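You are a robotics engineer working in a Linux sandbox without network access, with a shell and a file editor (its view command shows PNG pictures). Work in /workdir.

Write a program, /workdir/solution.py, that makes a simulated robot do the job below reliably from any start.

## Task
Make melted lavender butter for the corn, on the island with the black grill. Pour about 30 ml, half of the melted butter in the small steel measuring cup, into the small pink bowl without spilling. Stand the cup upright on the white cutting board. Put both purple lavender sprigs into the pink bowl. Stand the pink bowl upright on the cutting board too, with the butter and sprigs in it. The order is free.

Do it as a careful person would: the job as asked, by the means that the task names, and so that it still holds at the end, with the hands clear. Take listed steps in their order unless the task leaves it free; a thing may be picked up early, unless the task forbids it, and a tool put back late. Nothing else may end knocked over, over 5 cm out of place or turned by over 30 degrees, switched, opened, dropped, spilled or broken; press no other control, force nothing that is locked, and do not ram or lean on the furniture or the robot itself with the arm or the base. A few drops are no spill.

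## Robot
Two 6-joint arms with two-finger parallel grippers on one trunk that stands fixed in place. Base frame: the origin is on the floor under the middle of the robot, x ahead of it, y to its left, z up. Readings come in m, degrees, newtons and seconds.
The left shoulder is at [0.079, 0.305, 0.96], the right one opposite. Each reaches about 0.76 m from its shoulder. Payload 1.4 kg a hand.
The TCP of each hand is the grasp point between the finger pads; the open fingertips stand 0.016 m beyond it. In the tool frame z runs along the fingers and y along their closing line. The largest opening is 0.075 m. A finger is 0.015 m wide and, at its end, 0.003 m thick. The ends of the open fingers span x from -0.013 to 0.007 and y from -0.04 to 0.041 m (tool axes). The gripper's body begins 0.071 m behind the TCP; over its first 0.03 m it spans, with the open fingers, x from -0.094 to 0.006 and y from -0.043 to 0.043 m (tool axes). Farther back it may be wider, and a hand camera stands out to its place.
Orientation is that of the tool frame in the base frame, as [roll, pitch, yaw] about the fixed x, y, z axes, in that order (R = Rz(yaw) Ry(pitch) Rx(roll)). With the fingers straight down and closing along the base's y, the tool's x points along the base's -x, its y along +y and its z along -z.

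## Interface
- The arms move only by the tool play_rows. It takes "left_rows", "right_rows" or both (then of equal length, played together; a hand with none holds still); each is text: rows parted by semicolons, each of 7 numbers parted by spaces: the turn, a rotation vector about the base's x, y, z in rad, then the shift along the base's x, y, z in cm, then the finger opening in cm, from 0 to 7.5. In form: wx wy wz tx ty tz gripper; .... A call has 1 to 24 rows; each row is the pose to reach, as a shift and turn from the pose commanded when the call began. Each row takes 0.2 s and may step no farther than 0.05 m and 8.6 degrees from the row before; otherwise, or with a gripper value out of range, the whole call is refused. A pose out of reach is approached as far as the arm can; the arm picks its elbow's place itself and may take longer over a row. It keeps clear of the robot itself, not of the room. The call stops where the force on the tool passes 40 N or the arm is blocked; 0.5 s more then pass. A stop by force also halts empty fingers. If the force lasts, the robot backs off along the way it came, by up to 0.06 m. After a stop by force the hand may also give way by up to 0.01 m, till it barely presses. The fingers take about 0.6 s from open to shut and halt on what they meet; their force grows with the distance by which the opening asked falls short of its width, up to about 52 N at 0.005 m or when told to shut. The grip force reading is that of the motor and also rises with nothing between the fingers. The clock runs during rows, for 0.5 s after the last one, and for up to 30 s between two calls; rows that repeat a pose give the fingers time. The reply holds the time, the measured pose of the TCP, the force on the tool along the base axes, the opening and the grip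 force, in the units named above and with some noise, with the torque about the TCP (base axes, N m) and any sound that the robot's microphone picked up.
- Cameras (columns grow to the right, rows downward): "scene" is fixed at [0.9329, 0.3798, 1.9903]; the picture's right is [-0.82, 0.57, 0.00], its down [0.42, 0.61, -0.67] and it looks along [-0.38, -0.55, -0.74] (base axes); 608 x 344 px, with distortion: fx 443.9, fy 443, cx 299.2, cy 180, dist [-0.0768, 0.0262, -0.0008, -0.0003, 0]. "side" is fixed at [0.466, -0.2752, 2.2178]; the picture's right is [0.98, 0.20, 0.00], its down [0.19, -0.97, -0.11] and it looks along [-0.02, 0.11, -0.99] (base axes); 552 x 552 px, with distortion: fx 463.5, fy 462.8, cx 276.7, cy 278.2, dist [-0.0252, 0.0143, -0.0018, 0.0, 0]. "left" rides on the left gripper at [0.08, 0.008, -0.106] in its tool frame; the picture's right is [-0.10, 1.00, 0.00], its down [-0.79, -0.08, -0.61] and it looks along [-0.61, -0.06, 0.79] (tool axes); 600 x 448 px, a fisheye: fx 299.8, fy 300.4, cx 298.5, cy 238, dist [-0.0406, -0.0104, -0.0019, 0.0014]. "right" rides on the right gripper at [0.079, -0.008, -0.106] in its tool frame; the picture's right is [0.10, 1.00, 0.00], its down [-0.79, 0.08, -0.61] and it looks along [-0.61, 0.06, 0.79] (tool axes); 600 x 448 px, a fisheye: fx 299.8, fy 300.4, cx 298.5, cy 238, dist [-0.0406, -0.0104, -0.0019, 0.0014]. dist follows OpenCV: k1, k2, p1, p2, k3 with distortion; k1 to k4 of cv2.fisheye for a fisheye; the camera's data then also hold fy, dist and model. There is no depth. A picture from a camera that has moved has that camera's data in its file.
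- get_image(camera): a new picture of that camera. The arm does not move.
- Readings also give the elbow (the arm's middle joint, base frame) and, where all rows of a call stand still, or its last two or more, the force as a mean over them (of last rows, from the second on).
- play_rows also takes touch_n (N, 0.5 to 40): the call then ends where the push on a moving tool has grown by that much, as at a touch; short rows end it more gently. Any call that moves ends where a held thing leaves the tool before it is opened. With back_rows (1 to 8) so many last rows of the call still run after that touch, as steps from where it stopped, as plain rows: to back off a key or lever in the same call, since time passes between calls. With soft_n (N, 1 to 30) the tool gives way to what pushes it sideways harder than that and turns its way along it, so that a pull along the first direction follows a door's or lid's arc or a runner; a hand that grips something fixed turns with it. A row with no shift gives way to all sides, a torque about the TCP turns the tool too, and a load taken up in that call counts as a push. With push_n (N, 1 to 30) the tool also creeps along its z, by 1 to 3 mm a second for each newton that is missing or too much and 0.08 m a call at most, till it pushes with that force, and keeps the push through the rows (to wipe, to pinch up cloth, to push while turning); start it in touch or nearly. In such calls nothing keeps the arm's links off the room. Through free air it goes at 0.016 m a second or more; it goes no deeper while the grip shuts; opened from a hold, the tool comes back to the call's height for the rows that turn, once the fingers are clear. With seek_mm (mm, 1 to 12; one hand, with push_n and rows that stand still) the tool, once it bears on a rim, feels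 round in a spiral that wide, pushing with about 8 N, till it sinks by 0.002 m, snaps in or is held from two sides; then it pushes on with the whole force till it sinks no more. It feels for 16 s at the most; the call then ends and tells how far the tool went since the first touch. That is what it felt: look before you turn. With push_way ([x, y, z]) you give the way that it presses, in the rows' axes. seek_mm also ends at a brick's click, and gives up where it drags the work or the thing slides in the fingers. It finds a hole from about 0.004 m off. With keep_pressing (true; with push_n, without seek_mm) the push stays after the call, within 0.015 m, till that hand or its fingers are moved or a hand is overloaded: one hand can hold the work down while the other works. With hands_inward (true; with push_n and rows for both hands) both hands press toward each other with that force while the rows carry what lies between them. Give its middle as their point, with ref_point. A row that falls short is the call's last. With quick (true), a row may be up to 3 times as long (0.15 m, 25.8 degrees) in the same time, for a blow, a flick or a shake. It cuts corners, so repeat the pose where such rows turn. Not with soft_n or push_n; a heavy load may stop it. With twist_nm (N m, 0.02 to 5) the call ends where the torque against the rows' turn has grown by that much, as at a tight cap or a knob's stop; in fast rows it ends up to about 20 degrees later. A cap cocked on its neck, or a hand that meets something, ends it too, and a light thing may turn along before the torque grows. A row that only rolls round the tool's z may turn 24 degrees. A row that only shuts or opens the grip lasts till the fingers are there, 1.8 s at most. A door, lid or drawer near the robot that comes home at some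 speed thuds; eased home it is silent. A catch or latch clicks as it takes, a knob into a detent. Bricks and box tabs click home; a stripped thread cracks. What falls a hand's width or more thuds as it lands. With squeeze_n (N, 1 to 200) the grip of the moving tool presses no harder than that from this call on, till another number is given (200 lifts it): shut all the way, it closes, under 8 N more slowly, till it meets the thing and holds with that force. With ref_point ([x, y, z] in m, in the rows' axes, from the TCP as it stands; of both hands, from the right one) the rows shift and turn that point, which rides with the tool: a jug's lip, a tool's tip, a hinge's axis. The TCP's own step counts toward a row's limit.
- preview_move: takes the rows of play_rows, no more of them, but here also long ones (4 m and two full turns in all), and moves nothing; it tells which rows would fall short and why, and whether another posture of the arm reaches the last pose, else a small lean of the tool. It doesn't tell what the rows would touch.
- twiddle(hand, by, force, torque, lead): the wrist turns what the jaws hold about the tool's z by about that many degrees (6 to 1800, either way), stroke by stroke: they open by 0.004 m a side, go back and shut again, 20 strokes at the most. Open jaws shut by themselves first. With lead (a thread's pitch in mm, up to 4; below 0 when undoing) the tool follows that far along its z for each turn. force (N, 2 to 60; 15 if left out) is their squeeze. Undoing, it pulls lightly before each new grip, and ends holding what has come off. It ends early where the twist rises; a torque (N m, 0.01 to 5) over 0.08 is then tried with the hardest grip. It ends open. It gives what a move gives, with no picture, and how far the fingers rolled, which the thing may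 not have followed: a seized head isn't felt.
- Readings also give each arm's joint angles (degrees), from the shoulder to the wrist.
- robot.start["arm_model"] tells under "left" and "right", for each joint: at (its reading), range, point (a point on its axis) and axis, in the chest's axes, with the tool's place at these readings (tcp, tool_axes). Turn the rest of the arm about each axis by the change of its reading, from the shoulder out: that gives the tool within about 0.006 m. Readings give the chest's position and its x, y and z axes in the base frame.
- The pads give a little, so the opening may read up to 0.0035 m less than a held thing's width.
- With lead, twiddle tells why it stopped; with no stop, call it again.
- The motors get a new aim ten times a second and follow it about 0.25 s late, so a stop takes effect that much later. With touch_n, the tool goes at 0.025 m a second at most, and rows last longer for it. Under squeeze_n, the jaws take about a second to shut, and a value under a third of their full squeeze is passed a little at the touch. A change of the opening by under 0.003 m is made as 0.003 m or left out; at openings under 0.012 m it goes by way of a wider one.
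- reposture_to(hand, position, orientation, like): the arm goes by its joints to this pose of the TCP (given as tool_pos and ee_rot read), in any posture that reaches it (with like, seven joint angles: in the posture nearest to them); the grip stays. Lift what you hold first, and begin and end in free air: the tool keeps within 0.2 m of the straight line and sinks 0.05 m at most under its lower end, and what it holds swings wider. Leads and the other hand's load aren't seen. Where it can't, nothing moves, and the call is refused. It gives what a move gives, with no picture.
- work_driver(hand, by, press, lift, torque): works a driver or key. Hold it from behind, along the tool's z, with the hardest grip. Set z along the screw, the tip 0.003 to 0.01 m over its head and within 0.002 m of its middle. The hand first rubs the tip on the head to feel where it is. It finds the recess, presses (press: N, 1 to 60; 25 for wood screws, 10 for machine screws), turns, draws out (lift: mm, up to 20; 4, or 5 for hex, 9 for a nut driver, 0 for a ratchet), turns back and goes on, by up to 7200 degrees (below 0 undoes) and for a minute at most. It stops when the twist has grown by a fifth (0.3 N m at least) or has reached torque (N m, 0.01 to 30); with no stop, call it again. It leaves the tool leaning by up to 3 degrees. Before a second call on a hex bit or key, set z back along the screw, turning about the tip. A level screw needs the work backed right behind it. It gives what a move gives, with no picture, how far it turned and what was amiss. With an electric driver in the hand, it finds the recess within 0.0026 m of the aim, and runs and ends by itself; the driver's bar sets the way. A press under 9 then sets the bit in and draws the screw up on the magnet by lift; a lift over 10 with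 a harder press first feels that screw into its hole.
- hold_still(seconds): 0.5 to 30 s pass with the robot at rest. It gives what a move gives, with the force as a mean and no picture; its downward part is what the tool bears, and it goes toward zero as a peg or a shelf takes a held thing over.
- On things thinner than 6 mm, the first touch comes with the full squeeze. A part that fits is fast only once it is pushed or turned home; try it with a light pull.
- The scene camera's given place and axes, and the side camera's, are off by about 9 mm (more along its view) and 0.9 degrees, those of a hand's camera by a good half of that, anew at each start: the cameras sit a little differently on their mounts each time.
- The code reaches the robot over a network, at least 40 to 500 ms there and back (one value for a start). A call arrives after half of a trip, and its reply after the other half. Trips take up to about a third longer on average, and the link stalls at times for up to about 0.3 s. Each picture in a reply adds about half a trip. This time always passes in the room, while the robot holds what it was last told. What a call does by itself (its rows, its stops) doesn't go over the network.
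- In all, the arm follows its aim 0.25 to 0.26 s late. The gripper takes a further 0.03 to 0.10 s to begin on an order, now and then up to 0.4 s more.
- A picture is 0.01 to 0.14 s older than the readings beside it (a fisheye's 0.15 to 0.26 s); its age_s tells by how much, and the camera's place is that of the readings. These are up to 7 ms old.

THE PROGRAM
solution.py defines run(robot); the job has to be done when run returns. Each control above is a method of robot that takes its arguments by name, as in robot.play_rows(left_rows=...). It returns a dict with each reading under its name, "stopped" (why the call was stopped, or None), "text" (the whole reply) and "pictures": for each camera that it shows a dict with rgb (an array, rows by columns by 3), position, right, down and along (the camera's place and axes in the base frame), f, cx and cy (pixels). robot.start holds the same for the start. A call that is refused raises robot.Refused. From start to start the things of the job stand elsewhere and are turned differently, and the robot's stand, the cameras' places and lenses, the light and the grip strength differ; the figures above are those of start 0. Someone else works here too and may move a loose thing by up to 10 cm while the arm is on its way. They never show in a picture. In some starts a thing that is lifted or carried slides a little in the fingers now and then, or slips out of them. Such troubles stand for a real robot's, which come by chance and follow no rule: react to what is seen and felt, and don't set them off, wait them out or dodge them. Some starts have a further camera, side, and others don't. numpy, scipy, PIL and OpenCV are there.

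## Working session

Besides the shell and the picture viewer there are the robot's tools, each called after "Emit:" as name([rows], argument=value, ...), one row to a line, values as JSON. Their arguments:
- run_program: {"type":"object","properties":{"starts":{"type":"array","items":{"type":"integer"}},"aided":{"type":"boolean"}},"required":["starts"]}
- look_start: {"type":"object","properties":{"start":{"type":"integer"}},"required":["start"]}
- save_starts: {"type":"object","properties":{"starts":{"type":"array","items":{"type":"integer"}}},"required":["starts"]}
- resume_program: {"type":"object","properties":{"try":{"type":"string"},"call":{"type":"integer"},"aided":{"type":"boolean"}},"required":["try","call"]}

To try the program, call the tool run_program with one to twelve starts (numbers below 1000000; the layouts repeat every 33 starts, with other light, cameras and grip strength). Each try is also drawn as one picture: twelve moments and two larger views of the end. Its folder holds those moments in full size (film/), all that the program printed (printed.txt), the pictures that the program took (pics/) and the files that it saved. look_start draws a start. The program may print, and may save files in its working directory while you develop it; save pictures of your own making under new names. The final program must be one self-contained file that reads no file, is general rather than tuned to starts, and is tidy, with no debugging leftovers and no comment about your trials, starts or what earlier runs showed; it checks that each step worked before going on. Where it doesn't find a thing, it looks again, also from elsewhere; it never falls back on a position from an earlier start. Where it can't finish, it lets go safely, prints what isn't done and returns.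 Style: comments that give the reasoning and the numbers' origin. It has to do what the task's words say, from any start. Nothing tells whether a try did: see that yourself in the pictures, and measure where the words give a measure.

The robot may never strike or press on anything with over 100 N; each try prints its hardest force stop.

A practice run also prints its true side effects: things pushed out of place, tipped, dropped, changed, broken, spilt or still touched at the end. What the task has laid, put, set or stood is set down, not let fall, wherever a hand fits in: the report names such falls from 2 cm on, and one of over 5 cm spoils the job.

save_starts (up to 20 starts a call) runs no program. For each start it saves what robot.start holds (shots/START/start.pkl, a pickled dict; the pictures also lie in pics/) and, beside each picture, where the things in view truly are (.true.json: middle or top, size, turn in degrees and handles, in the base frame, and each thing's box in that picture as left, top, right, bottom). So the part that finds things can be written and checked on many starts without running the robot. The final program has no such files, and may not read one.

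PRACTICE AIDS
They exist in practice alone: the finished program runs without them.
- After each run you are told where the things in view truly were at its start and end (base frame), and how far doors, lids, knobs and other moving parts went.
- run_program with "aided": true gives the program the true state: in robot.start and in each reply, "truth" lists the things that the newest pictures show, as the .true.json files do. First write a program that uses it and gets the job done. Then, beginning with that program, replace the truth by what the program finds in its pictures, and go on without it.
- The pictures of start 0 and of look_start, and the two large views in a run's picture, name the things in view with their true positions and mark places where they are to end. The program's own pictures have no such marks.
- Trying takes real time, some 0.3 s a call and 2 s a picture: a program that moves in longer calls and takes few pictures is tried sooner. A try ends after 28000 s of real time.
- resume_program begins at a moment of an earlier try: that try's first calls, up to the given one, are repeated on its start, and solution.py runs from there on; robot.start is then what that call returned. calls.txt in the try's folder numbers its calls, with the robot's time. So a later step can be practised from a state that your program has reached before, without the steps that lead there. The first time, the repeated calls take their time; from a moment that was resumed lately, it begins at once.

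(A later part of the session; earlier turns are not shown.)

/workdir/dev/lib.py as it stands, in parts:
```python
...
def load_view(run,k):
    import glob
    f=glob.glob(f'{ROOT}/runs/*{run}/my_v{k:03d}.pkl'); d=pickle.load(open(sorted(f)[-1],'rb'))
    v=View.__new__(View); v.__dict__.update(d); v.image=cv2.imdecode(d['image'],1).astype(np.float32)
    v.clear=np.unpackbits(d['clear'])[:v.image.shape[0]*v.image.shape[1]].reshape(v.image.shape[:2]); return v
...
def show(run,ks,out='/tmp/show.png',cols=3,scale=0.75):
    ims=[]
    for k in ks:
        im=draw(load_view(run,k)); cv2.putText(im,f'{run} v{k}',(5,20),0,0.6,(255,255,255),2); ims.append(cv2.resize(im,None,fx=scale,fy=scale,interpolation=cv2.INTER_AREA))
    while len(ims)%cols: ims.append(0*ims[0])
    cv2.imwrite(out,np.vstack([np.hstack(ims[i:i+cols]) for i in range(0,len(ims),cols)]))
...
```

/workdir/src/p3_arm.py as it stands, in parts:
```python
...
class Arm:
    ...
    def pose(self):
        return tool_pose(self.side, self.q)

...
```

```bash
cd /workdir; sed -n 420,830p src/p6_job.py
```

```text
    def come_over(self, vessel, choose):
        """Brings the open fingers over a vessel as it stands now; gives the chosen grasp."""
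        for count in range(TRIES):
            if vessel is CUP and not self.scout.handle_known:
                self.scout.locate(CUP)
            grasp = choose()
            self.arm.opening = STRADDLE
            if self.approach(vessel, grasp, count > 1) and grasp_room(self.arm, vessel, grasp) > 0:
                debug('grasp', heading(grasp[:2, 3]), grasp_room(self.arm, vessel, grasp))
                return grasp
        raise Trouble(f"the {vessel.name} does not stay in its place")

    def take(self, vessel, choose):
        arm, world = self.arm, self.world
        grasp = self.come_over(vessel, choose)
        pose = world.at[vessel.name]
        arm.slide(pose @ vessel.above(grasp, 0.03))
        arm.slide(pose @ grasp, tries=2)
        debug('at grasp', (inverse(pose @ grasp) @ arm.pose)[:3, 3])
        if length((arm.pose - pose @ grasp)[:3, 3]) > 0.008:
            raise Trouble(f"the fingers do not get down on the {vessel.name}'s wall")
        arm.grip(0)
        debug('width', arm.width)
        if not EMPTY < arm.width < 0.011:
            raise Trouble(f"the fingers did not close on the {vessel.name}'s wall")
        self.held, arm.load = (vessel, world.at.pop(vessel.name)), vessel.load(grasp)
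        arm.slide(shift(z=CARRY) @ pose @ inverse(arm.load.pose), 0.004, 5)
        debug('lifted', (inverse(pose) @ arm.pose @ arm.load.pose)[:3, 2:].T.ravel(), arm.width)
        # A good hold reads 4.5 mm or more; the fingers' very ends give way, and then read less.
        if arm.width < 0.0036:
            raise Trouble(f"the {vessel.name} has slid in the fingers")

    def carry(self, goal):
        arm = self.arm
        arm.follow(arm.way_with_load(goal), STEADY)
        arm.slide(goal @ inverse(arm.load.pose), 0.004)

    def stand(self, place):
        """Stands the held vessel at a place, lets go of it and takes the hand away."""
        arm, vessel = self.arm, self.held[0]
        tool = place @ inverse(arm.load.pose)
        if arm.room(arm.solve(tool), load=arm.load, load_touches=("top",)) < -0.004:
            raise Trouble(f"there is no room to stand the {vessel.name}")
        self.carry(shift(z=CARRY) @ place)
        arm.slide(shift(z=0.012) @ tool, 0.003, 2)
        if not arm.press(tool[2, 3] - 0.025):
            raise Trouble(f"nothing bears the {vessel.name}")
        debug('stood', (inverse(place) @ arm.pose @ arm.load.pose)[:3, 2:].T.ravel(), arm.width)
        self.release()
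        arm.rise(vessel.hover)

    def release(self):
        """Opens the fingers, and notes that a vessel that was in them is now under them."""
        arm = self.arm
        if self.held is not None:
            pose = arm.pose @ arm.load.pose
            self.world.at[self.held[0].name] = (shift(*pose[:2, 3], self.world.footing(pose[:3, 3]))
                                                @ turn("z", heading(pose[:2, 0])))
            if self.held[0] is CUP:
                self.scout.cup_sightings = []
        opening = 0.016 if self.held is None else STRADDLE
        self.held = arm.load = None
        arm.grip(max(opening, arm.opening))

    def place_worth(self, vessel, load, keep_free=None):
        return board_places(self.arm, vessel, load, keep_free)[0].max(initial=-1)

    def stand_on_board(self, keep_free=None):
        arm, vessel = self.arm, self.held[0]
        worth, places = board_places(arm, vessel, arm.load, keep_free)
        if worth.max(initial=-1) < -0.02:
            raise Trouble(f"there is no place on the board for the {vessel.name}")
        # Of the good places, take one that needs little carrying and turning.
        now = arm.pose @ arm.load.pose
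        way = length((places - now)[:, :2, 3]) + 0.002 * angle_between(places, now)
        best = np.argmax(worth - 0.004 * way)
        debug('place', vessel.name, worth[best], places[best][:2, 3], inside_board(places[best][:3, 3], self.world.board))
        self.stand(places[best])
        self.scout.locate(vessel)

    def bowl_grasp(self):
        def dislike(around):
            # A sprig that lies against the wall would come between it and the inner finger.
            return sum(0.006 * (np.abs(wrap(2 * (around - yaw))) < 50) for yaw in self.world.laid)

        return best_grasp(self.arm, BOWL, lambda load, _: self.place_worth(BOWL, load), dislike)

    def bowl_spots(self):
        """Where on the board the bowl will be best stood, so that the cup can leave it room."""
        if self.on_board(BOWL):
            return None
        cup = self.world.at.pop("cup")
        try:
            worth, places = board_places(self.arm, BOWL, BOWL.load(self.bowl_grasp()))
            return np.unique(places[worth > worth.max(initial=-1) - 0.004, :2, 3].round(3), axis=0)
        except Trouble:
            return None
        finally:
            self.world.at["cup"] = cup

    def move_bowl(self):
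        self.take(BOWL, self.bowl_grasp)
        self.stand_on_board()

    def move_cup(self):
        spots = self.bowl_spots()
        self.take(CUP, lambda: best_grasp(self.arm, CUP,
                                          lambda load, _: self.place_worth(CUP, load, spots),
                                          np.zeros_like))
        self.stand_on_board(spots)

    # -- pouring -----------------------------------------------------------------------------
    def pour(self):
        spots = self.bowl_spots()

        def worth_of(load, needed):
            worth = best_pour(self.eye, load)[0]
            return worth if worth < needed else min(worth, self.place_worth(CUP, load, spots))

        self.take(CUP, lambda: best_grasp(self.arm, CUP, worth_of, np.zeros_like))
        # Above the bowl's rim, the cup is safe wherever someone may have put the bowl.
        self.arm.rise(BOWL_HEIGHT + 0.015 - CARRY, CREEP)
        self.meter(*self.aim_cup())
        self.stand_on_board(spots)
        # From above the pool's edge is less sharp, so this only catches a pour that fell short.
        for view, foot in self.scout.into_bowl(2):
            if (pool := butter_in_bowl(view, foot)) is not None:
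                debug('poured', self.poured, pool)
                self.poured = self.poured if pool > 0.7 * WANTED else pool
                break
        if self.poured < 0.8 * WANTED:
            raise Trouble("too little butter is in the bowl")

    def aim_cup(self):
        """Brings the lip over the bowl as it stands now; gives the pour's spout and heading."""
        arm = self.arm
        for _ in range(4):
            bowl = self.world.at["bowl"]
            worth, spout, towards = best_pour(self.eye, arm.load)
            debug('pour', worth, spout, towards)
            if worth < -0.015:
                raise Trouble("the cup cannot be tipped over the bowl as it is held")
            # If the cup hides the rim, it looks again tipped a little further and from higher up.
            aims = (shift(z=np.array([0, 0, 0.03, 0.06]))
                    @ pouring_pose(bowl, spout, towards, TILTS[0] + np.array([0, 9, 0, 0])))
            for aim in aims[arm.room(arm.solve(aims @ inverse(arm.load.pose)), load=arm.load) > 0]:
                self.carry(aim)
                if self.scout.spot(BOWL, self.eye.look()) is not None:
                    break
            else:
                self.lost.add(BOWL)
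                raise Trouble("the bowl is not under the cup")
            debug('aim', (self.world.at["bowl"] - bowl)[:3, 3])
            if length((self.world.at["bowl"] - bowl)[:2, 3]) < MOVED:
                return spout, towards
        raise Trouble("the bowl does not stay in its place")

    def watch_pool(self, bowl):
        """The ml in the bowl, if they can be seen; it has to be still at that pose."""
        for _ in range(2):
            view = self.eye.look()
            foot = self.scout.spot(BOWL, view)
            if foot is not None and length(foot[:2] - bowl[:2, 3]) < 2 * MOVED:
                return butter_in_bowl(view, foot)
        self.lost.add(BOWL)
        raise Trouble("the bowl is no longer under the cup")

    def meter(self, spout, towards):
        """Tips the cup step by step till as much has run out as should."""
        arm, bowl = self.arm, self.world.at["bowl"]
        gauge, tilt, full = Gauge(self.poured), TILTS[0], 0

        def tip(to, pace):
            nonlocal tilt
            cups = pouring_pose(bowl, spout, towards, np.linspace(tilt, to, 12))
            path = arm.solve(cups @ inverse(arm.load.pose))
            tilt = to
            arm.follow(path + np.linspace(1, 0, 12)[:, None] * (arm.q - path[0]), pace)

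        try:
            to = OUTFLOW[0, 0] - 5
            # Whatever the tilt says, two looks that show more than enough end the pour.
            while self.poured < WANTED - TRICKLE - 0.7 and full < 2 and to <= TILTS[-1]:
                tip(to, (0.005, 1.5))
                arm.wait(2)     # the butter runs on for about so long
                if (pool := self.watch_pool(bowl)) is not None:
                    gauge.note(tilt, pool)
                    full += pool > WANTED + 1
                self.poured, to = gauge.poured(tilt), gauge.next_tilt(tilt)
                debug('meter', round(tilt, 1), round(float(np.degrees(np.arccos((arm.pose @ arm.load.pose)[2, 2]))), 1), 'pool', pool, 'poured', self.poured, 'e', np.average(gauge.errors, weights=gauge.belief), (self.world.at['bowl'] - bowl)[:3, 3], arm.width)
        finally:
            self.poured = max(gauge.poured(tilt), WANTED * (full > 1))
            if arm.width > EMPTY:
                tip(TILTS[0], (0.01, 3.5))
        # Let the last drop fall while the lip is still over the bowl.
        arm.wait(2)

    # -- sprigs ------------------------------------------------------------------------------
    def sprig_plan(self):
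        """Puts first a sprig that can be taken; gives the grasp, and the pull if it is a rake."""
        sprigs = self.world.sprigs
        # A pinch snaps a sprig round, which can flick one that lies close by. So the one nearer
        # to the island's edge goes first: what it hits flies inward.
        sprigs.sort(key=lambda pose: pose[0, 3])
        for best in (best_sprig_grasp, best_rake):
            for _ in sprigs:
                if (plan := best(self.eye, sprigs[0], sprigs[1:])) is not None:
                    return plan[1:]
                sprigs.reverse()
        raise Trouble("the hand does not get at the sprig")

    def come_over_sprig(self):
        """Brings the fingers over a sprig as it lies now; gives the plan, or None if there is none."""
        arm, world, scout = self.arm, self.world, self.scout
        for count in range(TRIES):
            if not world.sprigs and not scout.locate_sprig():
                return None
            grasp, pull = self.sprig_plan()
            planned = world.sprigs[0]
            hover = arm.solve(over_sprig(arm, planned @ grasp))
            arm.opening = SPRIG_OPENING if pull is None else 0
            arm.go(hover)
            view = self.eye.look()
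            scout.spot(BOWL, view, passing=True)
            if not scout.spot_sprigs(view, 0.13):
                debug('not seen from hover')
                if not scout.locate_sprig():
                    return None
                arm.go(hover)
            sprig = world.sprigs[0]
            room = sprig_room(self.eye, sprig, grasp, arm.opening)[0]
            debug('hover sprig', (inverse(planned) @ sprig)[:3, 3], angle_between(planned, sprig), room, 'along skew pitch lean', np.r_[1000 * apply(grasp, [(0, 0, 0.016)])[0, 0], wrap(2 * heading(grasp[:2, 1]) - 180) / 2, -np.degrees(np.arcsin(grasp[2, :2]))].round(), pull)
            if length((sprig - planned)[:2, 3]) > 2 * MOVED or room <= 0:
                continue
            # From low down the fingers hide some or all of it, so that look only counts for a move.
            arm.slide(over_sprig(arm, sprig @ grasp, 0.35), 0.01, 1, STEADY)
            seen = scout.spot_sprigs(self.eye.look(), 0.13)
            debug('low look sprig', world.sprigs[0] is not sprig, (inverse(sprig) @ world.sprigs[0])[:3, 3], angle_between(sprig, world.sprigs[0]))
            # Along the sprig, a look tells its place only half as well as across it.
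            moved = length((inverse(sprig) @ world.sprigs[0])[:2, 3] * [0.5, 1]) > MOVED
            if (seen or count > 0) and not moved:
                world.sprigs[0] = sprig
                return grasp, pull
            arm.rise(0.05)
        raise Trouble("the sprig does not stay in its place")

    def move_sprig(self):
        arm, world = self.arm, self.world
        if (plan := self.come_over_sprig()) is None:
            # One that slipped out of the fingers may have fallen into the bowl.
            if not self.bowl_shows(len(self.world.laid) + 1):
                raise Trouble("no loose sprig was found")
            self.world.laid.append(0)
            return
        (grasp, pull), sprig = plan, world.sprigs[0]
        tool = sprig @ grasp
        arm.slide(shift(z=0.018) @ tool, 0.0015)
        if not arm.press(tool[2, 3] - 0.012):
            raise Trouble("the fingers do not meet the worktop")
        debug('pressed', (inverse(sprig) @ arm.pose @ inverse(grasp))[:3, 3])
        if pull is not None:
            steps = np.outer(sprig[:3, :3] @ pull, np.linspace(0, 1, 15)[1:])
            arm.play(np.eye(4), shift(*steps), push_n=3, push_way=[0, 0, -1])
            debug('raked', (inverse(sprig) @ arm.pose @ inverse(grasp))[:3, 3])
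            arm.rise(SPRIG_HOVER)
            world.sprigs[0] = sprig @ shift(*pull)
            self.scout.locate_sprig()
            debug('now at', (inverse(sprig) @ world.sprigs[0])[:3, 3], angle_between(sprig, world.sprigs[0]))
            return
        # A leaning hand rests on one fingertip, which lifts as it closes: so press in between.
        arm.grip(0.013)
        arm.press(tool[2, 3] - 0.012)
        # Under 8 N the fingers shut slowly, and do not ride up over the thin stem. Once they
        # are on it, they take it firmly.
        arm.grip(0, 6)
        debug('width', arm.width)
        arm.grip(0, 15)
        debug('tight', arm.width)
        arm.load = held_sprig(grasp)
        arm.check_load()
        debug('draw', (clear_of_bowl(arm, arm.pose) - arm.pose)[:3, 3])
        # An end that lies under the bowl would tip it over on the way up.
        self.pinch = clear_of_bowl(arm, arm.pose)
        arm.slide(self.pinch, 0.004, 2)
        arm.rise(SPRIG_HOVER)
        self.lay_sprig()
        self.check_sprigs()

    def lay_sprig(self):
        arm, world, trust = self.arm, self.world, False
        for _ in range(TRIES):
            bowl = world.at["bowl"]
            room, tool = best_release(arm, arm.load.pose, self.world.laid, arm.pose)
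            if room < 0:
                raise Trouble("the hand does not get into the bowl")
            # It is carried just over the rim, so that it would not fall far if it slipped.
            over = tool @ arm.load.pose
            over[2, 3] = bowl[2, 3] + BOWL_HEIGHT + 0.013
            try:
                way = arm.way_with_load(over)
            except Trouble:
                # A big turn may only be possible joint by joint.
                way = arm.way_to(arm.solve(over @ inverse(arm.load.pose)))
            arm.follow(way)
            debug('over', (arm.pose @ arm.load.pose)[2, 3] - TOP)
            view = self.eye.look()
            if self.scout.spot(BOWL, view) is None and not (trust or BOWL_RIM.is_at(view, bowl[:3, 3])):
                debug('bowl not seen under sprig')
                # The camera may be level with the rim: then a look from elsewhere has to do.
                self.scout.locate(BOWL)
                trust = True
            elif self.stays(BOWL, bowl):
                break
            debug('hover bowl', (world.at["bowl"] - bowl)[:3, 3])
        else:
            raise Trouble("the bowl does not stay in its place")
        debug('release', room, arm.width)
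        tool = world.at["bowl"] @ inverse(bowl) @ tool
        arm.slide(shift(z=0.025) @ tool, 0.003, 2)
        arm.slide(tool, tries=2)
        self.world.laid.append(heading((arm.pose @ arm.load.pose)[:2, 0]))
        world.sprigs.pop(0)
        self.release()
        arm.rise(0.06)

    def return_sprig(self):
        """Takes the held sprig down to where it lay, or beside that if the bowl is there now."""
        arm = self.arm
        tool = clear_of_bowl(arm, self.pinch)
        arm.go(arm.solve(over_sprig(arm, tool)))
        arm.slide(shift(z=0.012) @ tool, 0.004, 2, STEADY)
        self.world.sprigs[0] = tool @ arm.load.pose

    # -- checking and recovering -------------------------------------------------------------
    def bowl_shows(self, count):
        return any(sprigs_in_bowl(*sighting) >= count for sighting in self.scout.into_bowl(3))

    def check_sprigs(self):
        """Tells whether the bowl shows all sprigs that were laid into it."""
        count = len(self.world.laid)
        if count == 0 or self.bowl_shows(count):
            return True
        # One sprig may hide the other, so it counts as missing only if it is clearly seen outside.
        if self.scout.sweep(3 - count, 0.42):
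            self.world.laid.pop()
            raise Trouble("a sprig lies outside the bowl")
        return False

    def inspect(self):
        """Looks at everything once more; what is amiss then counts as not done."""
        world, scout = self.world, self.scout
        middle = (world.at["bowl"] + world.at["cup"])[:2, 3] / 2
        scout.find_board_again(scout.tour(surround(middle, 0.2, 0), (0.3, 0.55), 2))
        scout.locate(CUP)
        scout.locate(BOWL)
        if not self.check_sprigs():
            print("Not sure: a sprig that was laid is seen neither in the bowl nor outside it.")
        debug('inspect', world.board, {k: (v[:3, 3], inside_board(v[:3, 3], world.board).round(3)) for k, v in world.at.items()})

    def attempt(self, action, *arguments):
        """Does one thing of a recovery, whose other things have to follow in any case."""
        try:
            action(*arguments)
        except self.troubles as trouble:
            print(f"While recovering: {trouble}.")
            debug('TROUBLE in recovery', trouble)

    def recover(self):
        """Stands down what the hand still holds, takes the hand up, and looks what has moved."""
        arm = self.arm
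        lost, self.lost = self.lost, set()
        if self.held is not None:
            vessel, origin = self.held
            lost.add(vessel)
            # A vessel goes back if it has only just been lifted, or is to be taken again:
            # at its old place the hand is known to get at it.
            back = (length((arm.pose @ arm.load.pose - origin)[:2, 3]) < 0.03
                    or vessel is CUP and self.pour in self.left_to_do())
            ways = (lambda: self.stand(origin), self.stand_on_board)
            for way in ways if back else ways[::-1]:
                if self.held is not None and arm.width > EMPTY:
                    self.attempt(way)
        elif arm.load is not None and arm.width > EMPTY:
            self.attempt(self.return_sprig)
        if arm.load is not None and arm.width > EMPTY:
            self.attempt(arm.press, TOP)
        self.attempt(self.release)
        self.attempt(arm.rise, max(TOP + 0.13 - arm.pose[2, 3], 0.02))
        for vessel in lost:
            self.attempt(self.scout.locate, vessel)


def run(robot):
    job = Job(robot)
    try:
        job.prepare()
    except job.troubles as trouble:
        print(f"Cannot begin: {trouble}.")
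    else:
        job.work()
    for name in job.left_to_do().values():
        print(f"Not done: {name}.")
```

```bash
cd /workdir; cat runs/044_start436/log.txt | cut -c1-260 | head -90
```

```text
[40s cpu 15 v7] calib True [-0.0811  0.0096 -0.1477 -4.5094  3.3344  6.1569] [ 0.0014  0.0014 -0.0005  0.7683  0.1748 -0.372 ] True 14
[83s cpu 39 v11] world [0.738  0.5087 0.    ] [0.558  1.0447 4.    ] [array([0.538 , 0.3007, 0.04  , 1.05  ]), array([0.642 , 0.1567, 0.065 , 1.05  ])] {'bowl': (array([0.4897, 0.7429, 0.92  ]), 0.0), 'cup': (array([0.5293, 0.4432, 0.92  ]), 164.0)} [(array([0
[83s cpu 39 v11] STEP pour
[112s cpu 40 v12] hover cup [ 0.0029  0.0005 -0.0018] 0.0
[116s cpu 41 v13] low look cup True [0. 0. 0.] 0.0
[116s cpu 41 v13] grasp -60.0 0.0093
[119s cpu 41 v13] at grasp [-0.0002  0.0013  0.0005]
[120s cpu 41 v13] width 0.007
[123s cpu 41 v13] miss [-0.0071 -0.0016 -0.0197] 3.3753 []
[125s cpu 41 v13] lifted [-0.0028 -0.0053  1.      0.0003  0.0002  0.0297] 0.0068
[129s cpu 41 v13] pour 0.0072 105 -60
[137s cpu 42 v14] aim [0.0022 0.0042 0.0054]
[145s cpu 42 v15] meter 41.7 41.4 pool None poured 0.5339 e 0.0 [ 0.0004 -0.0034  0.0009] 0.0068
[150s cpu 42 v16] meter 44.2 44.0 pool None poured 1.392 e 0.0 [ 0.0016 -0.003   0.0005] 0.0068
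[155s cpu 42 v17] meter 46.7 46.6 pool None poured 3.4924 e 0.0 [ 0.0013 -0.0036  0.0003] 0.0068
[160s cpu 43 v18] meter 49.2 49.3 pool None poured 7.2654 e 0.0 [ 0.0009 -0.0035  0.0002] 0.0068
[165s cpu 43 v19] pool 27 [0.0311 0.0007 0.0005] 0.0002
[165s cpu 43 v19] meter 51.7 51.8 pool 11.8312 poured 12.0398 e 0.0482 [ 0.001  -0.0028 -0.0001] 0.0068
[170s cpu 43 v20] pool 27 [ 0.0338 -0.0006  0.0019] 0.0003
[170s cpu 43 v20] meter 54.2 54.4 pool 21.1243 poured 18.8593 e 0.7712 [-0.0005 -0.0049  0.0016] 0.0066
[175s cpu 43 v21] pool 30 [0.0348 0.0009 0.0007] 0.0001
[175s cpu 43 v21] meter 56.7 57.0 pool 25.3696 poured 24.1984 e 1.0633 [ 0.0014 -0.0029 -0.0006] 0.0066
[180s cpu 44 v22] pool 29 [0.0351 0.0004 0.0008] 0.0002
[180s cpu 44 v22] meter 59.2 59.0 pool 26.3607 poured 28.0243 e 0.7848 [ 0.0013 -0.0028 -0.0003] 0.0066
[185s cpu 44 v23] pool 27 [0.0363 0.0007 0.0007] 0.0001
[185s cpu 44 v23] meter 59.8 59.9 pool 30.4071 poured 29.2922 e 0.9427 [ 0.0007 -0.0027 -0.0006] 0.0066
[192s cpu 44 v23] place cup 0.0011 [0.678  0.3587] 0.09
[202s cpu 44 v23] miss [-0.005  0.006  0.021] 2.7827 []
[208s cpu 44 v23] stood [ 0.0288  0.0146  0.9995 -0.0054 -0.0015 -0.0003] 0.0066
[211s cpu 44 v23] miss [ 0.0015 -0.0008 -0.016 ] 1.5971 []
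[219s cpu 45 v24] miss [ 0.0005 -0.0038  0.0145] 1.8773 []
[220s cpu 46 v25] pool 72 [ 0.0398 -0.0001  0.0001] 0.0002
[220s cpu 46 v25] poured 29.2922 44.6351
[220s cpu 46 v25] STEP move_sprig
[226s cpu 46 v26] hover sprig [0.0075 0.003  0.    ] 0.0 0.0247 along skew pitch lean [ 6.  0. 30. -0.] None
[230s cpu 47 v27] low look sprig True [ 0.0018 -0.0006  0.    ] 0.0
[239s cpu 47 v27] pressed [ 0.0008 -0.0009  0.0041]
[244s cpu 47 v27] width 0.006
[245s cpu 47 v27] tight 0.0058
[245s cpu 47 v27] draw [0. 0. 0.]
[252s cpu 49 v27] over 0.0925
[253s cpu 49 v28] hover bowl [0.0051 0.0114 0.0032]
[254s cpu 49 v28] over 0.0906
[255s cpu 49 v29] hover bowl [-0.0098 -0.0203  0.0017]
[256s cpu 49 v29] miss [-0.0055  0.0016 -0.0215] 2.4664 []
[256s cpu 49 v29] over 0.0756
[257s cpu 49 v30] hover bowl [0.1009 0.089  0.0058]
[257s cpu 49 v30] TROUBLE the hand does not get into the bowl
[259s cpu 49 v30] miss [0.0056 0.0024 0.0107] 1.5547 []
[262s cpu 49 v30] miss [-0.005  -0.0004  0.0129] 1.0951 []
[268s cpu 49 v30] STEP move_sprig
[268s cpu 50 v30] TROUBLE the hand does not get at the sprig
[271s cpu 50 v30] STEP move_bowl
[271s cpu 50 v30] TROUBLE no grasp on the bowl will do
[272s cpu 50 v30] STEP move_bowl
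[272s cpu 50 v30] TROUBLE no grasp on the bowl will do
[273s cpu 50 v30] STEP move_sprig
[273s cpu 50 v30] TROUBLE the hand does not get at the sprig
[275s cpu 50 v30] STEP move_sprig
[275s cpu 51 v30] TROUBLE the hand does not get at the sprig
[277s cpu 51 v30] STEP move_bowl
[277s cpu 51 v30] TROUBLE no grasp on the bowl will do
[278s cpu 51 v30] STEP move_bowl
[278s cpu 51 v30] TROUBLE no grasp on the bowl will do
[279s cpu 51 v30] STEP move_sprig
[279s cpu 52 v30] TROUBLE the hand does not get at the sprig
[281s cpu 52 v30] STEP move_bowl
[281s cpu 52 v30] TROUBLE no grasp on the bowl will do
[282s cpu 52 v30] STEP inspect
[303s cpu 54 v34] inspect [0.734  0.5087 0.    ] {'cup': (array([0.6793, 0.3626, 0.9249]), 0.095), 'bowl': (array([0.4348, 0.6907, 0.9197]), -0.149)}
```

View /workdir/runs/044_start436/film.png

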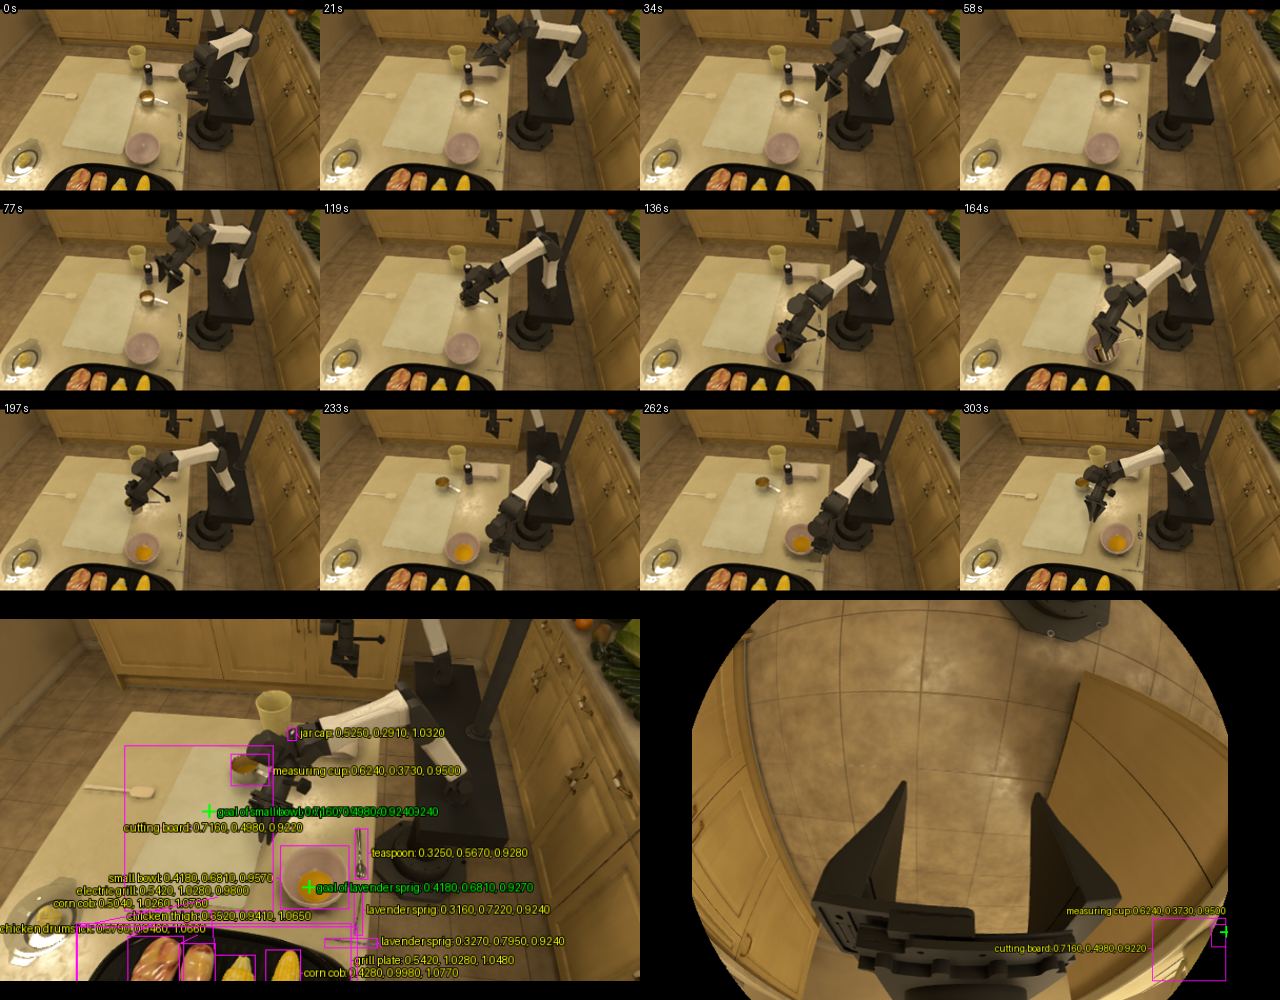

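```bash
cd /workdir; cat dev/lib.py dev/feas.py dev/harness.py
```

```text
import glob,os,sys,json,pickle,time
ROOT='/workdir'
def debug(*a): print(*a)
for _f in sorted(glob.glob(ROOT+'/src/p*.py')):
    exec(compile(open(_f).read(),_f,'exec'))
np.set_printoptions(precision=4,suppress=True,linewidth=170)
def truth_of(s):
    th={}
    for f in glob.glob(f'{ROOT}/shots/{s}/pics/*.true.json'):
        for t in json.load(open(f))['things']: th[(t['name'],tuple(t.get('centre',t.get('top'))))]=t
    return list(th.values())
def world_of(truth):
    g=lambda n:[t for t in truth if t['name']==n]
    w=World(); B=np.array(g('cutting board')[0].get('top',g('cutting board')[0].get('centre')))[:2]
    w.board=np.r_[B,-0.5]; w.grill=np.r_[B+[-0.174,0.53],0]; w.edge=B[0]-0.42
    w.posts=[np.r_[B+[-0.191,-0.207],0.03,1.045],np.r_[B+[-0.1,-0.34],0.055,1.045]]
    c=g('measuring cup')[0]; w.cup=w.at['cup']=shift(*c['centre'][:2],c['foot_top_z'][0])@turn('z',c['yaw'])@shift(-0.0435); w.unsure=False
    b=g('small bowl')[0]; w.bowl=w.at['bowl']=shift(*b['centre'][:2],b['foot_top_z'][0])
    w.sprigs=[shift(*t['centre'])@turn('z',t['yaw']) for t in g('lavender sprig')]
    return w
def load_view(run,k):
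    import glob
    f=glob.glob(f'{ROOT}/runs/*{run}/my_v{k:03d}.pkl'); d=pickle.load(open(sorted(f)[-1],'rb'))
    v=View.__new__(View); v.__dict__.update(d); v.image=cv2.imdecode(d['image'],1).astype(np.float32)
    v.clear=np.unpackbits(d['clear'])[:v.image.shape[0]*v.image.shape[1]].reshape(v.image.shape[:2]); return v
def draw(v,extra=()):
    im=np.ascontiguousarray(v.image[...,::-1].astype(np.uint8))
    def pts(P,c):
        for p in v.pixels(P): cv2.circle(im,tuple(np.round(p).astype(int)),1,c,-1)
    if 'bowl' in v.at: pts(apply(v.at['bowl'],ring(BOWL_RADIUS,BOWL_HEIGHT,24)),(255,0,255))
    if 'cup' in v.at: pts(apply(v.at['cup'],np.r_[ring(CUP_INSIDE,CUP_HEIGHT,16),[(x,0,0.05) for x in (0.06,0.09,0.126)]]),(255,0,0))
    for s in v.sprigs: pts(apply(s,SPRIG_BALLS[[0,3,6],:3]),(0,0,255))
    for P in extra: pts(P,(0,255,0))
    return im
def show(run,ks,out='/tmp/show.png',cols=3,scale=0.75):
    ims=[]
    for k in ks:
        im=draw(load_view(run,k)); cv2.putText(im,f'{run} v{k}',(5,20),0,0.6,(255,255,255),2); ims.append(cv2.resize(im,None,fx=scale,fy=scale,interpolation=cv2.INTER_AREA))
    while len(ims)%cols: ims.append(0*ims[0])
    cv2.imwrite(out,np.vstack([np.hstack(ims[i:i+cols]) for i in range(0,len(ims),cols)]))
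def survey_of(run):
    """The survey's views with their calibrated poses, and the first view after it."""
    log=open(sorted(glob.glob(f'{ROOT}/runs/*{run}'))[-1]+('/printed.txt' if run.startswith('012') else '/log.txt')).read().splitlines()
    n=int([l for l in log if '] world' in l][0].split(']')[0].split('v')[-1])
    after=load_view(run,n); views=[load_view(run,k) for k in range(n-9,n)]
    for v in views:
        v.pose=tool_pose(after.side,v.read_q+after.offsets)@after.mount
    white=balance(views[:7],cells((after.at['bowl']+after.at['cup'])[:2,3]/2,(0.14,0.25),0.01,TOP))
    return views,after
def runs(): return [os.path.basename(r) for r in sorted(glob.glob(ROOT+'/runs/*')) if os.path.exists(r+'/my_v009.pkl') and (os.path.exists(r+'/log.txt') and '] world' in open(r+'/log.txt').read())]
def start_of(run): return int(run.split('start')[1])
from lib import *
class FakeRobot:
    Refused=KeyError
    def __init__(s,n): s.start=pickle.load(open(f'{ROOT}/shots/{n}/start.pkl','rb'))
def setup(n):
    w=world_of(truth_of(n)); hand='left' if w.board[1]>0.2 else 'right'
    return w,Arm(FakeRobot(n),hand,w)
if __name__=='__main__':
  for n in range(33):
    t0=time.time(); w,arm=setup(n); cup=w.cup
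    around,pitch,facing=grid(np.arange(-180,180,15),[10,20,30,40,50],[0,180])
    G=wall_grasps(0.037,CUP_HEIGHT-0.006,0,around,pitch,facing); T=cup@G
    q=arm.solve(np.stack([T,hover_over(T,cup,0)],1))
    room=arm.room(q,STRADDLE,tips_touch=('cup',)).min(1)
    ks=np.where(room>0.008)[0]; w.cup=None; res=[]
    for k in ks:
        held=inverse(G[k]); sp,tw,r=best_pours(arm,held,w.bowl)
        if not len(r) or r[0]<0.008: continue
        pl,r2,ins=best_places(arm,held,CUP_BALLS,0.039)
        if not len(r2): continue
        res.append((min(room[k],r[0],r2[0]),k,sp[0],tw[0],room[k],r[0],r2[0],ins[0]))
    res.sort(reverse=True)
    f=heading(cup[:2,3]-shoulder(arm.side)[:2])
    if res:
        m,k,sp,tw,a,b,c,ins=res[0]
        print(n,len(ks),sum(r[0]>0.01 for r in res),f'handle rel {wrap(heading(cup[:2,0])-f):.0f} pinch rel {wrap(around[k]+heading(cup[:2,0])-f):.0f} pitch {pitch[k]} spout-pinch {wrap(sp-around[k]):.0f} towards {tw}',np.round([a,b,c,ins],3),f'{time.time()-t0:.1f}s')
    else: print(n,len(ks),'NONE')
"""python3 dev/harness.py RUN VIEW 'code': appends a run() that restores the state saved with that view."""
import pickle,sys,numpy as np,os
run,k,code=sys.argv[1],int(sys.argv[2]),sys.argv[3]
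os.system('python3 /workdir/dev/build.py')
d=pickle.load(open(f'/workdir/runs/{run}/my_v{k:03d}.pkl','rb'))
L=lambda a:'np.array('+repr(np.asarray(a).round(5).tolist())+')'
name='right' if d['side']==1 else 'left'
t=open('/workdir/solution.py').read()+f'''
def run(robot):
    job=Job(robot); w=job.world
    w.board={L(d['board'])}; w.grill={L(d['grill'])}; w.posts=list({L(d['posts'])}); w.edge=w.board[0]-0.42; w.unsure=False
    w.at={{{', '.join(repr(n)+':'+L(p) for n,p in d['at'].items())}}}
    w.sprigs=list({L(d['sprigs'])})
    job.arm=arm=Arm(robot,{name!r},w); arm.offsets={L(d['offsets'])}
    robot.start['pictures']=robot.get_image(camera={name!r})['pictures']
    job.eye=Eye(robot,arm); job.eye.mount={L(d['mount'])}; job.scout=Scout(job.eye); job.scout.handle_known=True
    LOAD={L(d['load']) if d['load'] is not None else None}
'''+''.join('    '+l+'\n' for l in code.split('\n'))
open('/workdir/solution.py','w').write(t)
```

```bash
cd /workdir/dev; python3 -c "
from lib import *
show('044_start436',[26,27,28,29,30,31])
for k in range(25,34):
    v=load_view('044_start436',k); print(k,v.at['bowl'][:3,3],v.pose[:3,3])
"; cat ../src/p4a_view.py | sed -n 1,160p
```

```text
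25 [0.4896 0.7451 0.9231] [0.2901 0.5617 1.0698]
26 [0.4896 0.7451 0.9231] [0.3    0.5906 1.0258]
27 [0.4896 0.7451 0.9231] [0.4482 0.6246 1.0082]
28 [0.4947 0.7565 0.9264] [0.4547 0.6354 1.0105]
29 [0.4849 0.7362 0.9281] [0.4383 0.6154 0.9948]
30 [0.5857 0.8252 0.9338] [0.3409 0.4764 1.1211]
31 [0.5857 0.8252 0.9338] [0.3417 0.3848 1.2258]
32 [0.5857 0.8252 0.9338] [0.5081 0.3886 1.1969]
33 [0.5857 0.8252 0.9338] [0.4723 0.6079 1.168 ]


# ---------------------------------------------------------------------------------------------
# Pictures. Light and colour cast differ, so all colours are taken relative to the worktop's:
# red is log(R/G), blue is log(B/G) and light is log(G), and all three are 0 on the worktop.
# ---------------------------------------------------------------------------------------------
PICTURE_CIRCLE = 1.0    # the fisheye's picture ends at this many focal lengths from its centre


class View:
    """A picture with the pose of its camera (x to the right, y down, z along the view)."""

    def __init__(self, picture):
        axes = np.array([picture["right"], picture["down"], picture["along"]], float).T
        self.pose = make_pose(Rotation.from_matrix(axes).as_matrix(), picture["position"])
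        self.focal = np.array([picture["f"], picture.get("fy", picture["f"])])
        self.centre = np.array([picture["cx"], picture["cy"]])
        self.fisheye = picture.get("model") == "fisheye"
        self.lens = np.array(picture.get("dist", np.zeros(5)), float)
        self.image = cv2.GaussianBlur(picture["rgb"].astype(np.float32), (0, 0), 0.6)
        self.white = np.ones(3)
        self.clear = np.zeros(self.image.shape[:2], np.uint8)   # 1 where it shows the room
        self.clear[2:-2, 2:-2] = 1
        if self.fisheye:
            rows, columns = np.indices(self.clear.shape)
            off_centre = length((np.dstack([columns, rows]) - self.centre) / self.focal)
            self.clear[off_centre > PICTURE_CIRCLE] = 0

    def project(self, points):
        """The pixels of points that are given in the camera's frame."""
        if self.fisheye:
            off = length(points[..., :2]) + 1e-12
            angle = np.minimum(np.arctan2(off, points[..., 2]), 1.4)
            scale = angle * np.polyval(np.r_[self.lens[::-1], 1], angle**2) / off
            return points[..., :2] * scale[..., None] * self.focal + self.centre
        flat = np.clip(points[..., :2] / np.maximum(points[..., 2:], 1e-3), -1.2, 1.2)
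        k1, k2, p1, p2, k3 = self.lens
        square = (flat**2).sum(-1, keepdims=True)
        bent = (flat * (np.polyval([k3, k2, k1, 1], square) + 2 * (flat @ [p2, p1])[..., None])
                + square * [p2, p1])
        return bent * self.focal + self.centre

    def pixels(self, points):
        return self.project((np.asarray(points) - self.pose[:3, 3]) @ self.pose[:3, :3])

    def hide(self, points, margin=4):
        """Marks what lies behind these points (in the camera's frame) as not seen."""
        hull = cv2.convexHull(np.round(self.project(points)).astype(np.int32))
        cv2.fillConvexPoly(self.clear, hull, 0)
        cv2.polylines(self.clear, [hull], True, 0, 2 * margin)

    def shows(self, pixels):
        where = np.clip(np.round(pixels).astype(int), 0, np.array(self.clear.shape[::-1]) - 1)
        return self.clear[where[..., 1], where[..., 0]] > 0

    def sample(self, pixels):
        """R, G and B at these pixels, as shares of the worktop's."""
        where = [pixels[..., 1], pixels[..., 0]]
        return np.stack([map_coordinates(self.image[..., k], where, order=1, mode="nearest")
                         for k in range(3)], -1) / self.white

    def colours(self, points):
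        """red, blue and light where the picture shows these points, and whether it does."""
        pixels = self.pixels(points)
        r, g, b = np.moveaxis(np.log(self.sample(pixels) + 0.03), -1, 0)
        return r - g, b - g, g, self.shows(pixels)

    def bright_colours(self, points):
        """R, G and B at those of the points that are seen, and neither dark nor glaring."""
        pixels = self.pixels(points.reshape(-1, 3))
        rgb = (self.sample(pixels) * self.white)[self.shows(pixels)] + 1
        return rgb[(rgb.max(1) < 250) & (rgb[:, 1] > 0.55 * np.percentile(np.r_[rgb[:, 1], 0], 85))]

    def expose(self, white, points):
        """Takes the worktop's tint from white, and its brightness from where it shows."""
        rgb = self.bright_colours(points)
        bare = (np.abs(tint(rgb) - tint(white)) < 0.04).all(1)
        self.white = white * (np.median(rgb[bare, 1]) / white[1] if bare.sum() > 40 else 1)

    def edges(self, points, outward, reach, strength):
        """Looks for an edge across each point, up to reach pixels to either side.

        strength rates the steps (inner side less outer) in red, blue and light. Gives the
        edges' pixels, the direction across them, and how strong they are: 0 where not seen.
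        """
        pixels = self.pixels(points)
        along = self.pixels(points + 0.01 * np.cross([0, 0, 1], outward)) - pixels
        across = along[:, ::-1] * [1, -1] / length(along)[:, None]
        across *= np.sign(((self.pixels(points + 0.01 * outward) - pixels) * across).sum(1))[:, None]
        marks = np.arange(-reach - 1.5, reach + 1.6, 0.5)
        lines = pixels[:, None] + marks[:, None] * across[:, None]
        # Logarithms would shift an edge towards its dark side, so these steps are linear.
        rgb = self.sample(lines) + 1e-3
        r, g, b = np.moveaxis((rgb[:, :-4] - rgb[:, 4:]) / rgb.mean((1, 2), keepdims=True), -1, 0)
        rating = strength(r - g, b - g, g)
        best = 1 + np.argmax(rating[:, 1:-1], 1)
        before, peak, after = np.take_along_axis(rating, best[:, None] + [-1, 0, 1], 1).T
        is_peak = (peak >= before) & (peak >= after) & self.shows(lines).all(1)
        between = np.where(is_peak, (before - after) / (before - 2 * peak + after - 1e-9), 0) / 4
        return pixels + (marks[2 + best] + between)[:, None] * across, across, peak * is_peak


def on_level(view, point, height):
    """The point at that height which the view shows in the same pixel."""
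    camera = view.pose[:3, 3]
    return camera + (point - camera) * (height - camera[2]) / (point[2] - camera[2])


def tint(rgb):
    return np.log(rgb[..., ::2] / rgb[..., 1:2])


def balance(views, points):
    """Finds the worktop's colour in views of one camera, from points that are mostly on it."""
    rgb = np.concatenate([view.bright_colours(points) for view in views] + [[(170, 170, 170)]])
    tints = tint(rgb)
    # Board, bowl and towel are all bluer than the worktop, so it is the yellowest large cluster.
    crowd = (np.abs(tints[::len(tints) // 300 + 1, None] - tints) < 0.02).all(-1).sum(1)
    common = tints[::len(tints) // 300 + 1][crowd >= 0.5 * crowd.max()]
    middle = common[np.argmin(common[:, 1])]
    for _ in range(4):
        bare = (np.abs(tints - middle) < 0.035).all(1)
        middle = np.median(tints[bare], 0)
    white = np.exp(np.insert(middle, 1, 0)) * np.median(rgb[bare, 1])
    for view in views:
        view.expose(white, points)
    return white


def cells(centre, half, step, height):
    """A level grid of points round a centre."""
    x, y = np.meshgrid(*[c + step * np.arange(-round(h / step), round(h / step) + 1)
                         for c, h in zip(centre[:2], np.broadcast_to(half, 2))], indexing="ij")
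    return np.dstack([x, y, np.full(x.shape, height)])


def mean_under(values, seen, kernel):
    """For each place of the kernel: the mean of the seen values under it, and the share seen."""
    kernel = kernel.astype(np.float32) / kernel.sum()
    total, share = (cv2.filter2D(a.astype(np.float32), -1, kernel, borderType=cv2.BORDER_CONSTANT)
                    for a in (values * seen, seen))
    return total / np.maximum(share, 0.25), share


def robust_fit(residuals, start, priors, scale, rounds=6):
    """Gauss-Newton that heeds residuals beyond scale less and less (Cauchy's weights).

    priors tells by how much each unknown may differ from 0, as a residual differs by 1.
    """
    values, priors = np.array(start, float), np.asarray(priors, float)
    for _ in range(rounds):
        now = residuals(values)
        slopes = np.array([(residuals(values + step) - now) / 1e-3
                           for step in 1e-3 * np.diag(priors)]).reshape(len(priors), -1)
        weighted = slopes / (1 + (now / scale)**2)
        values -= priors * np.linalg.solve(weighted @ slopes.T + np.eye(len(priors)),
                                           weighted @ now + values / priors)
    return values
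```

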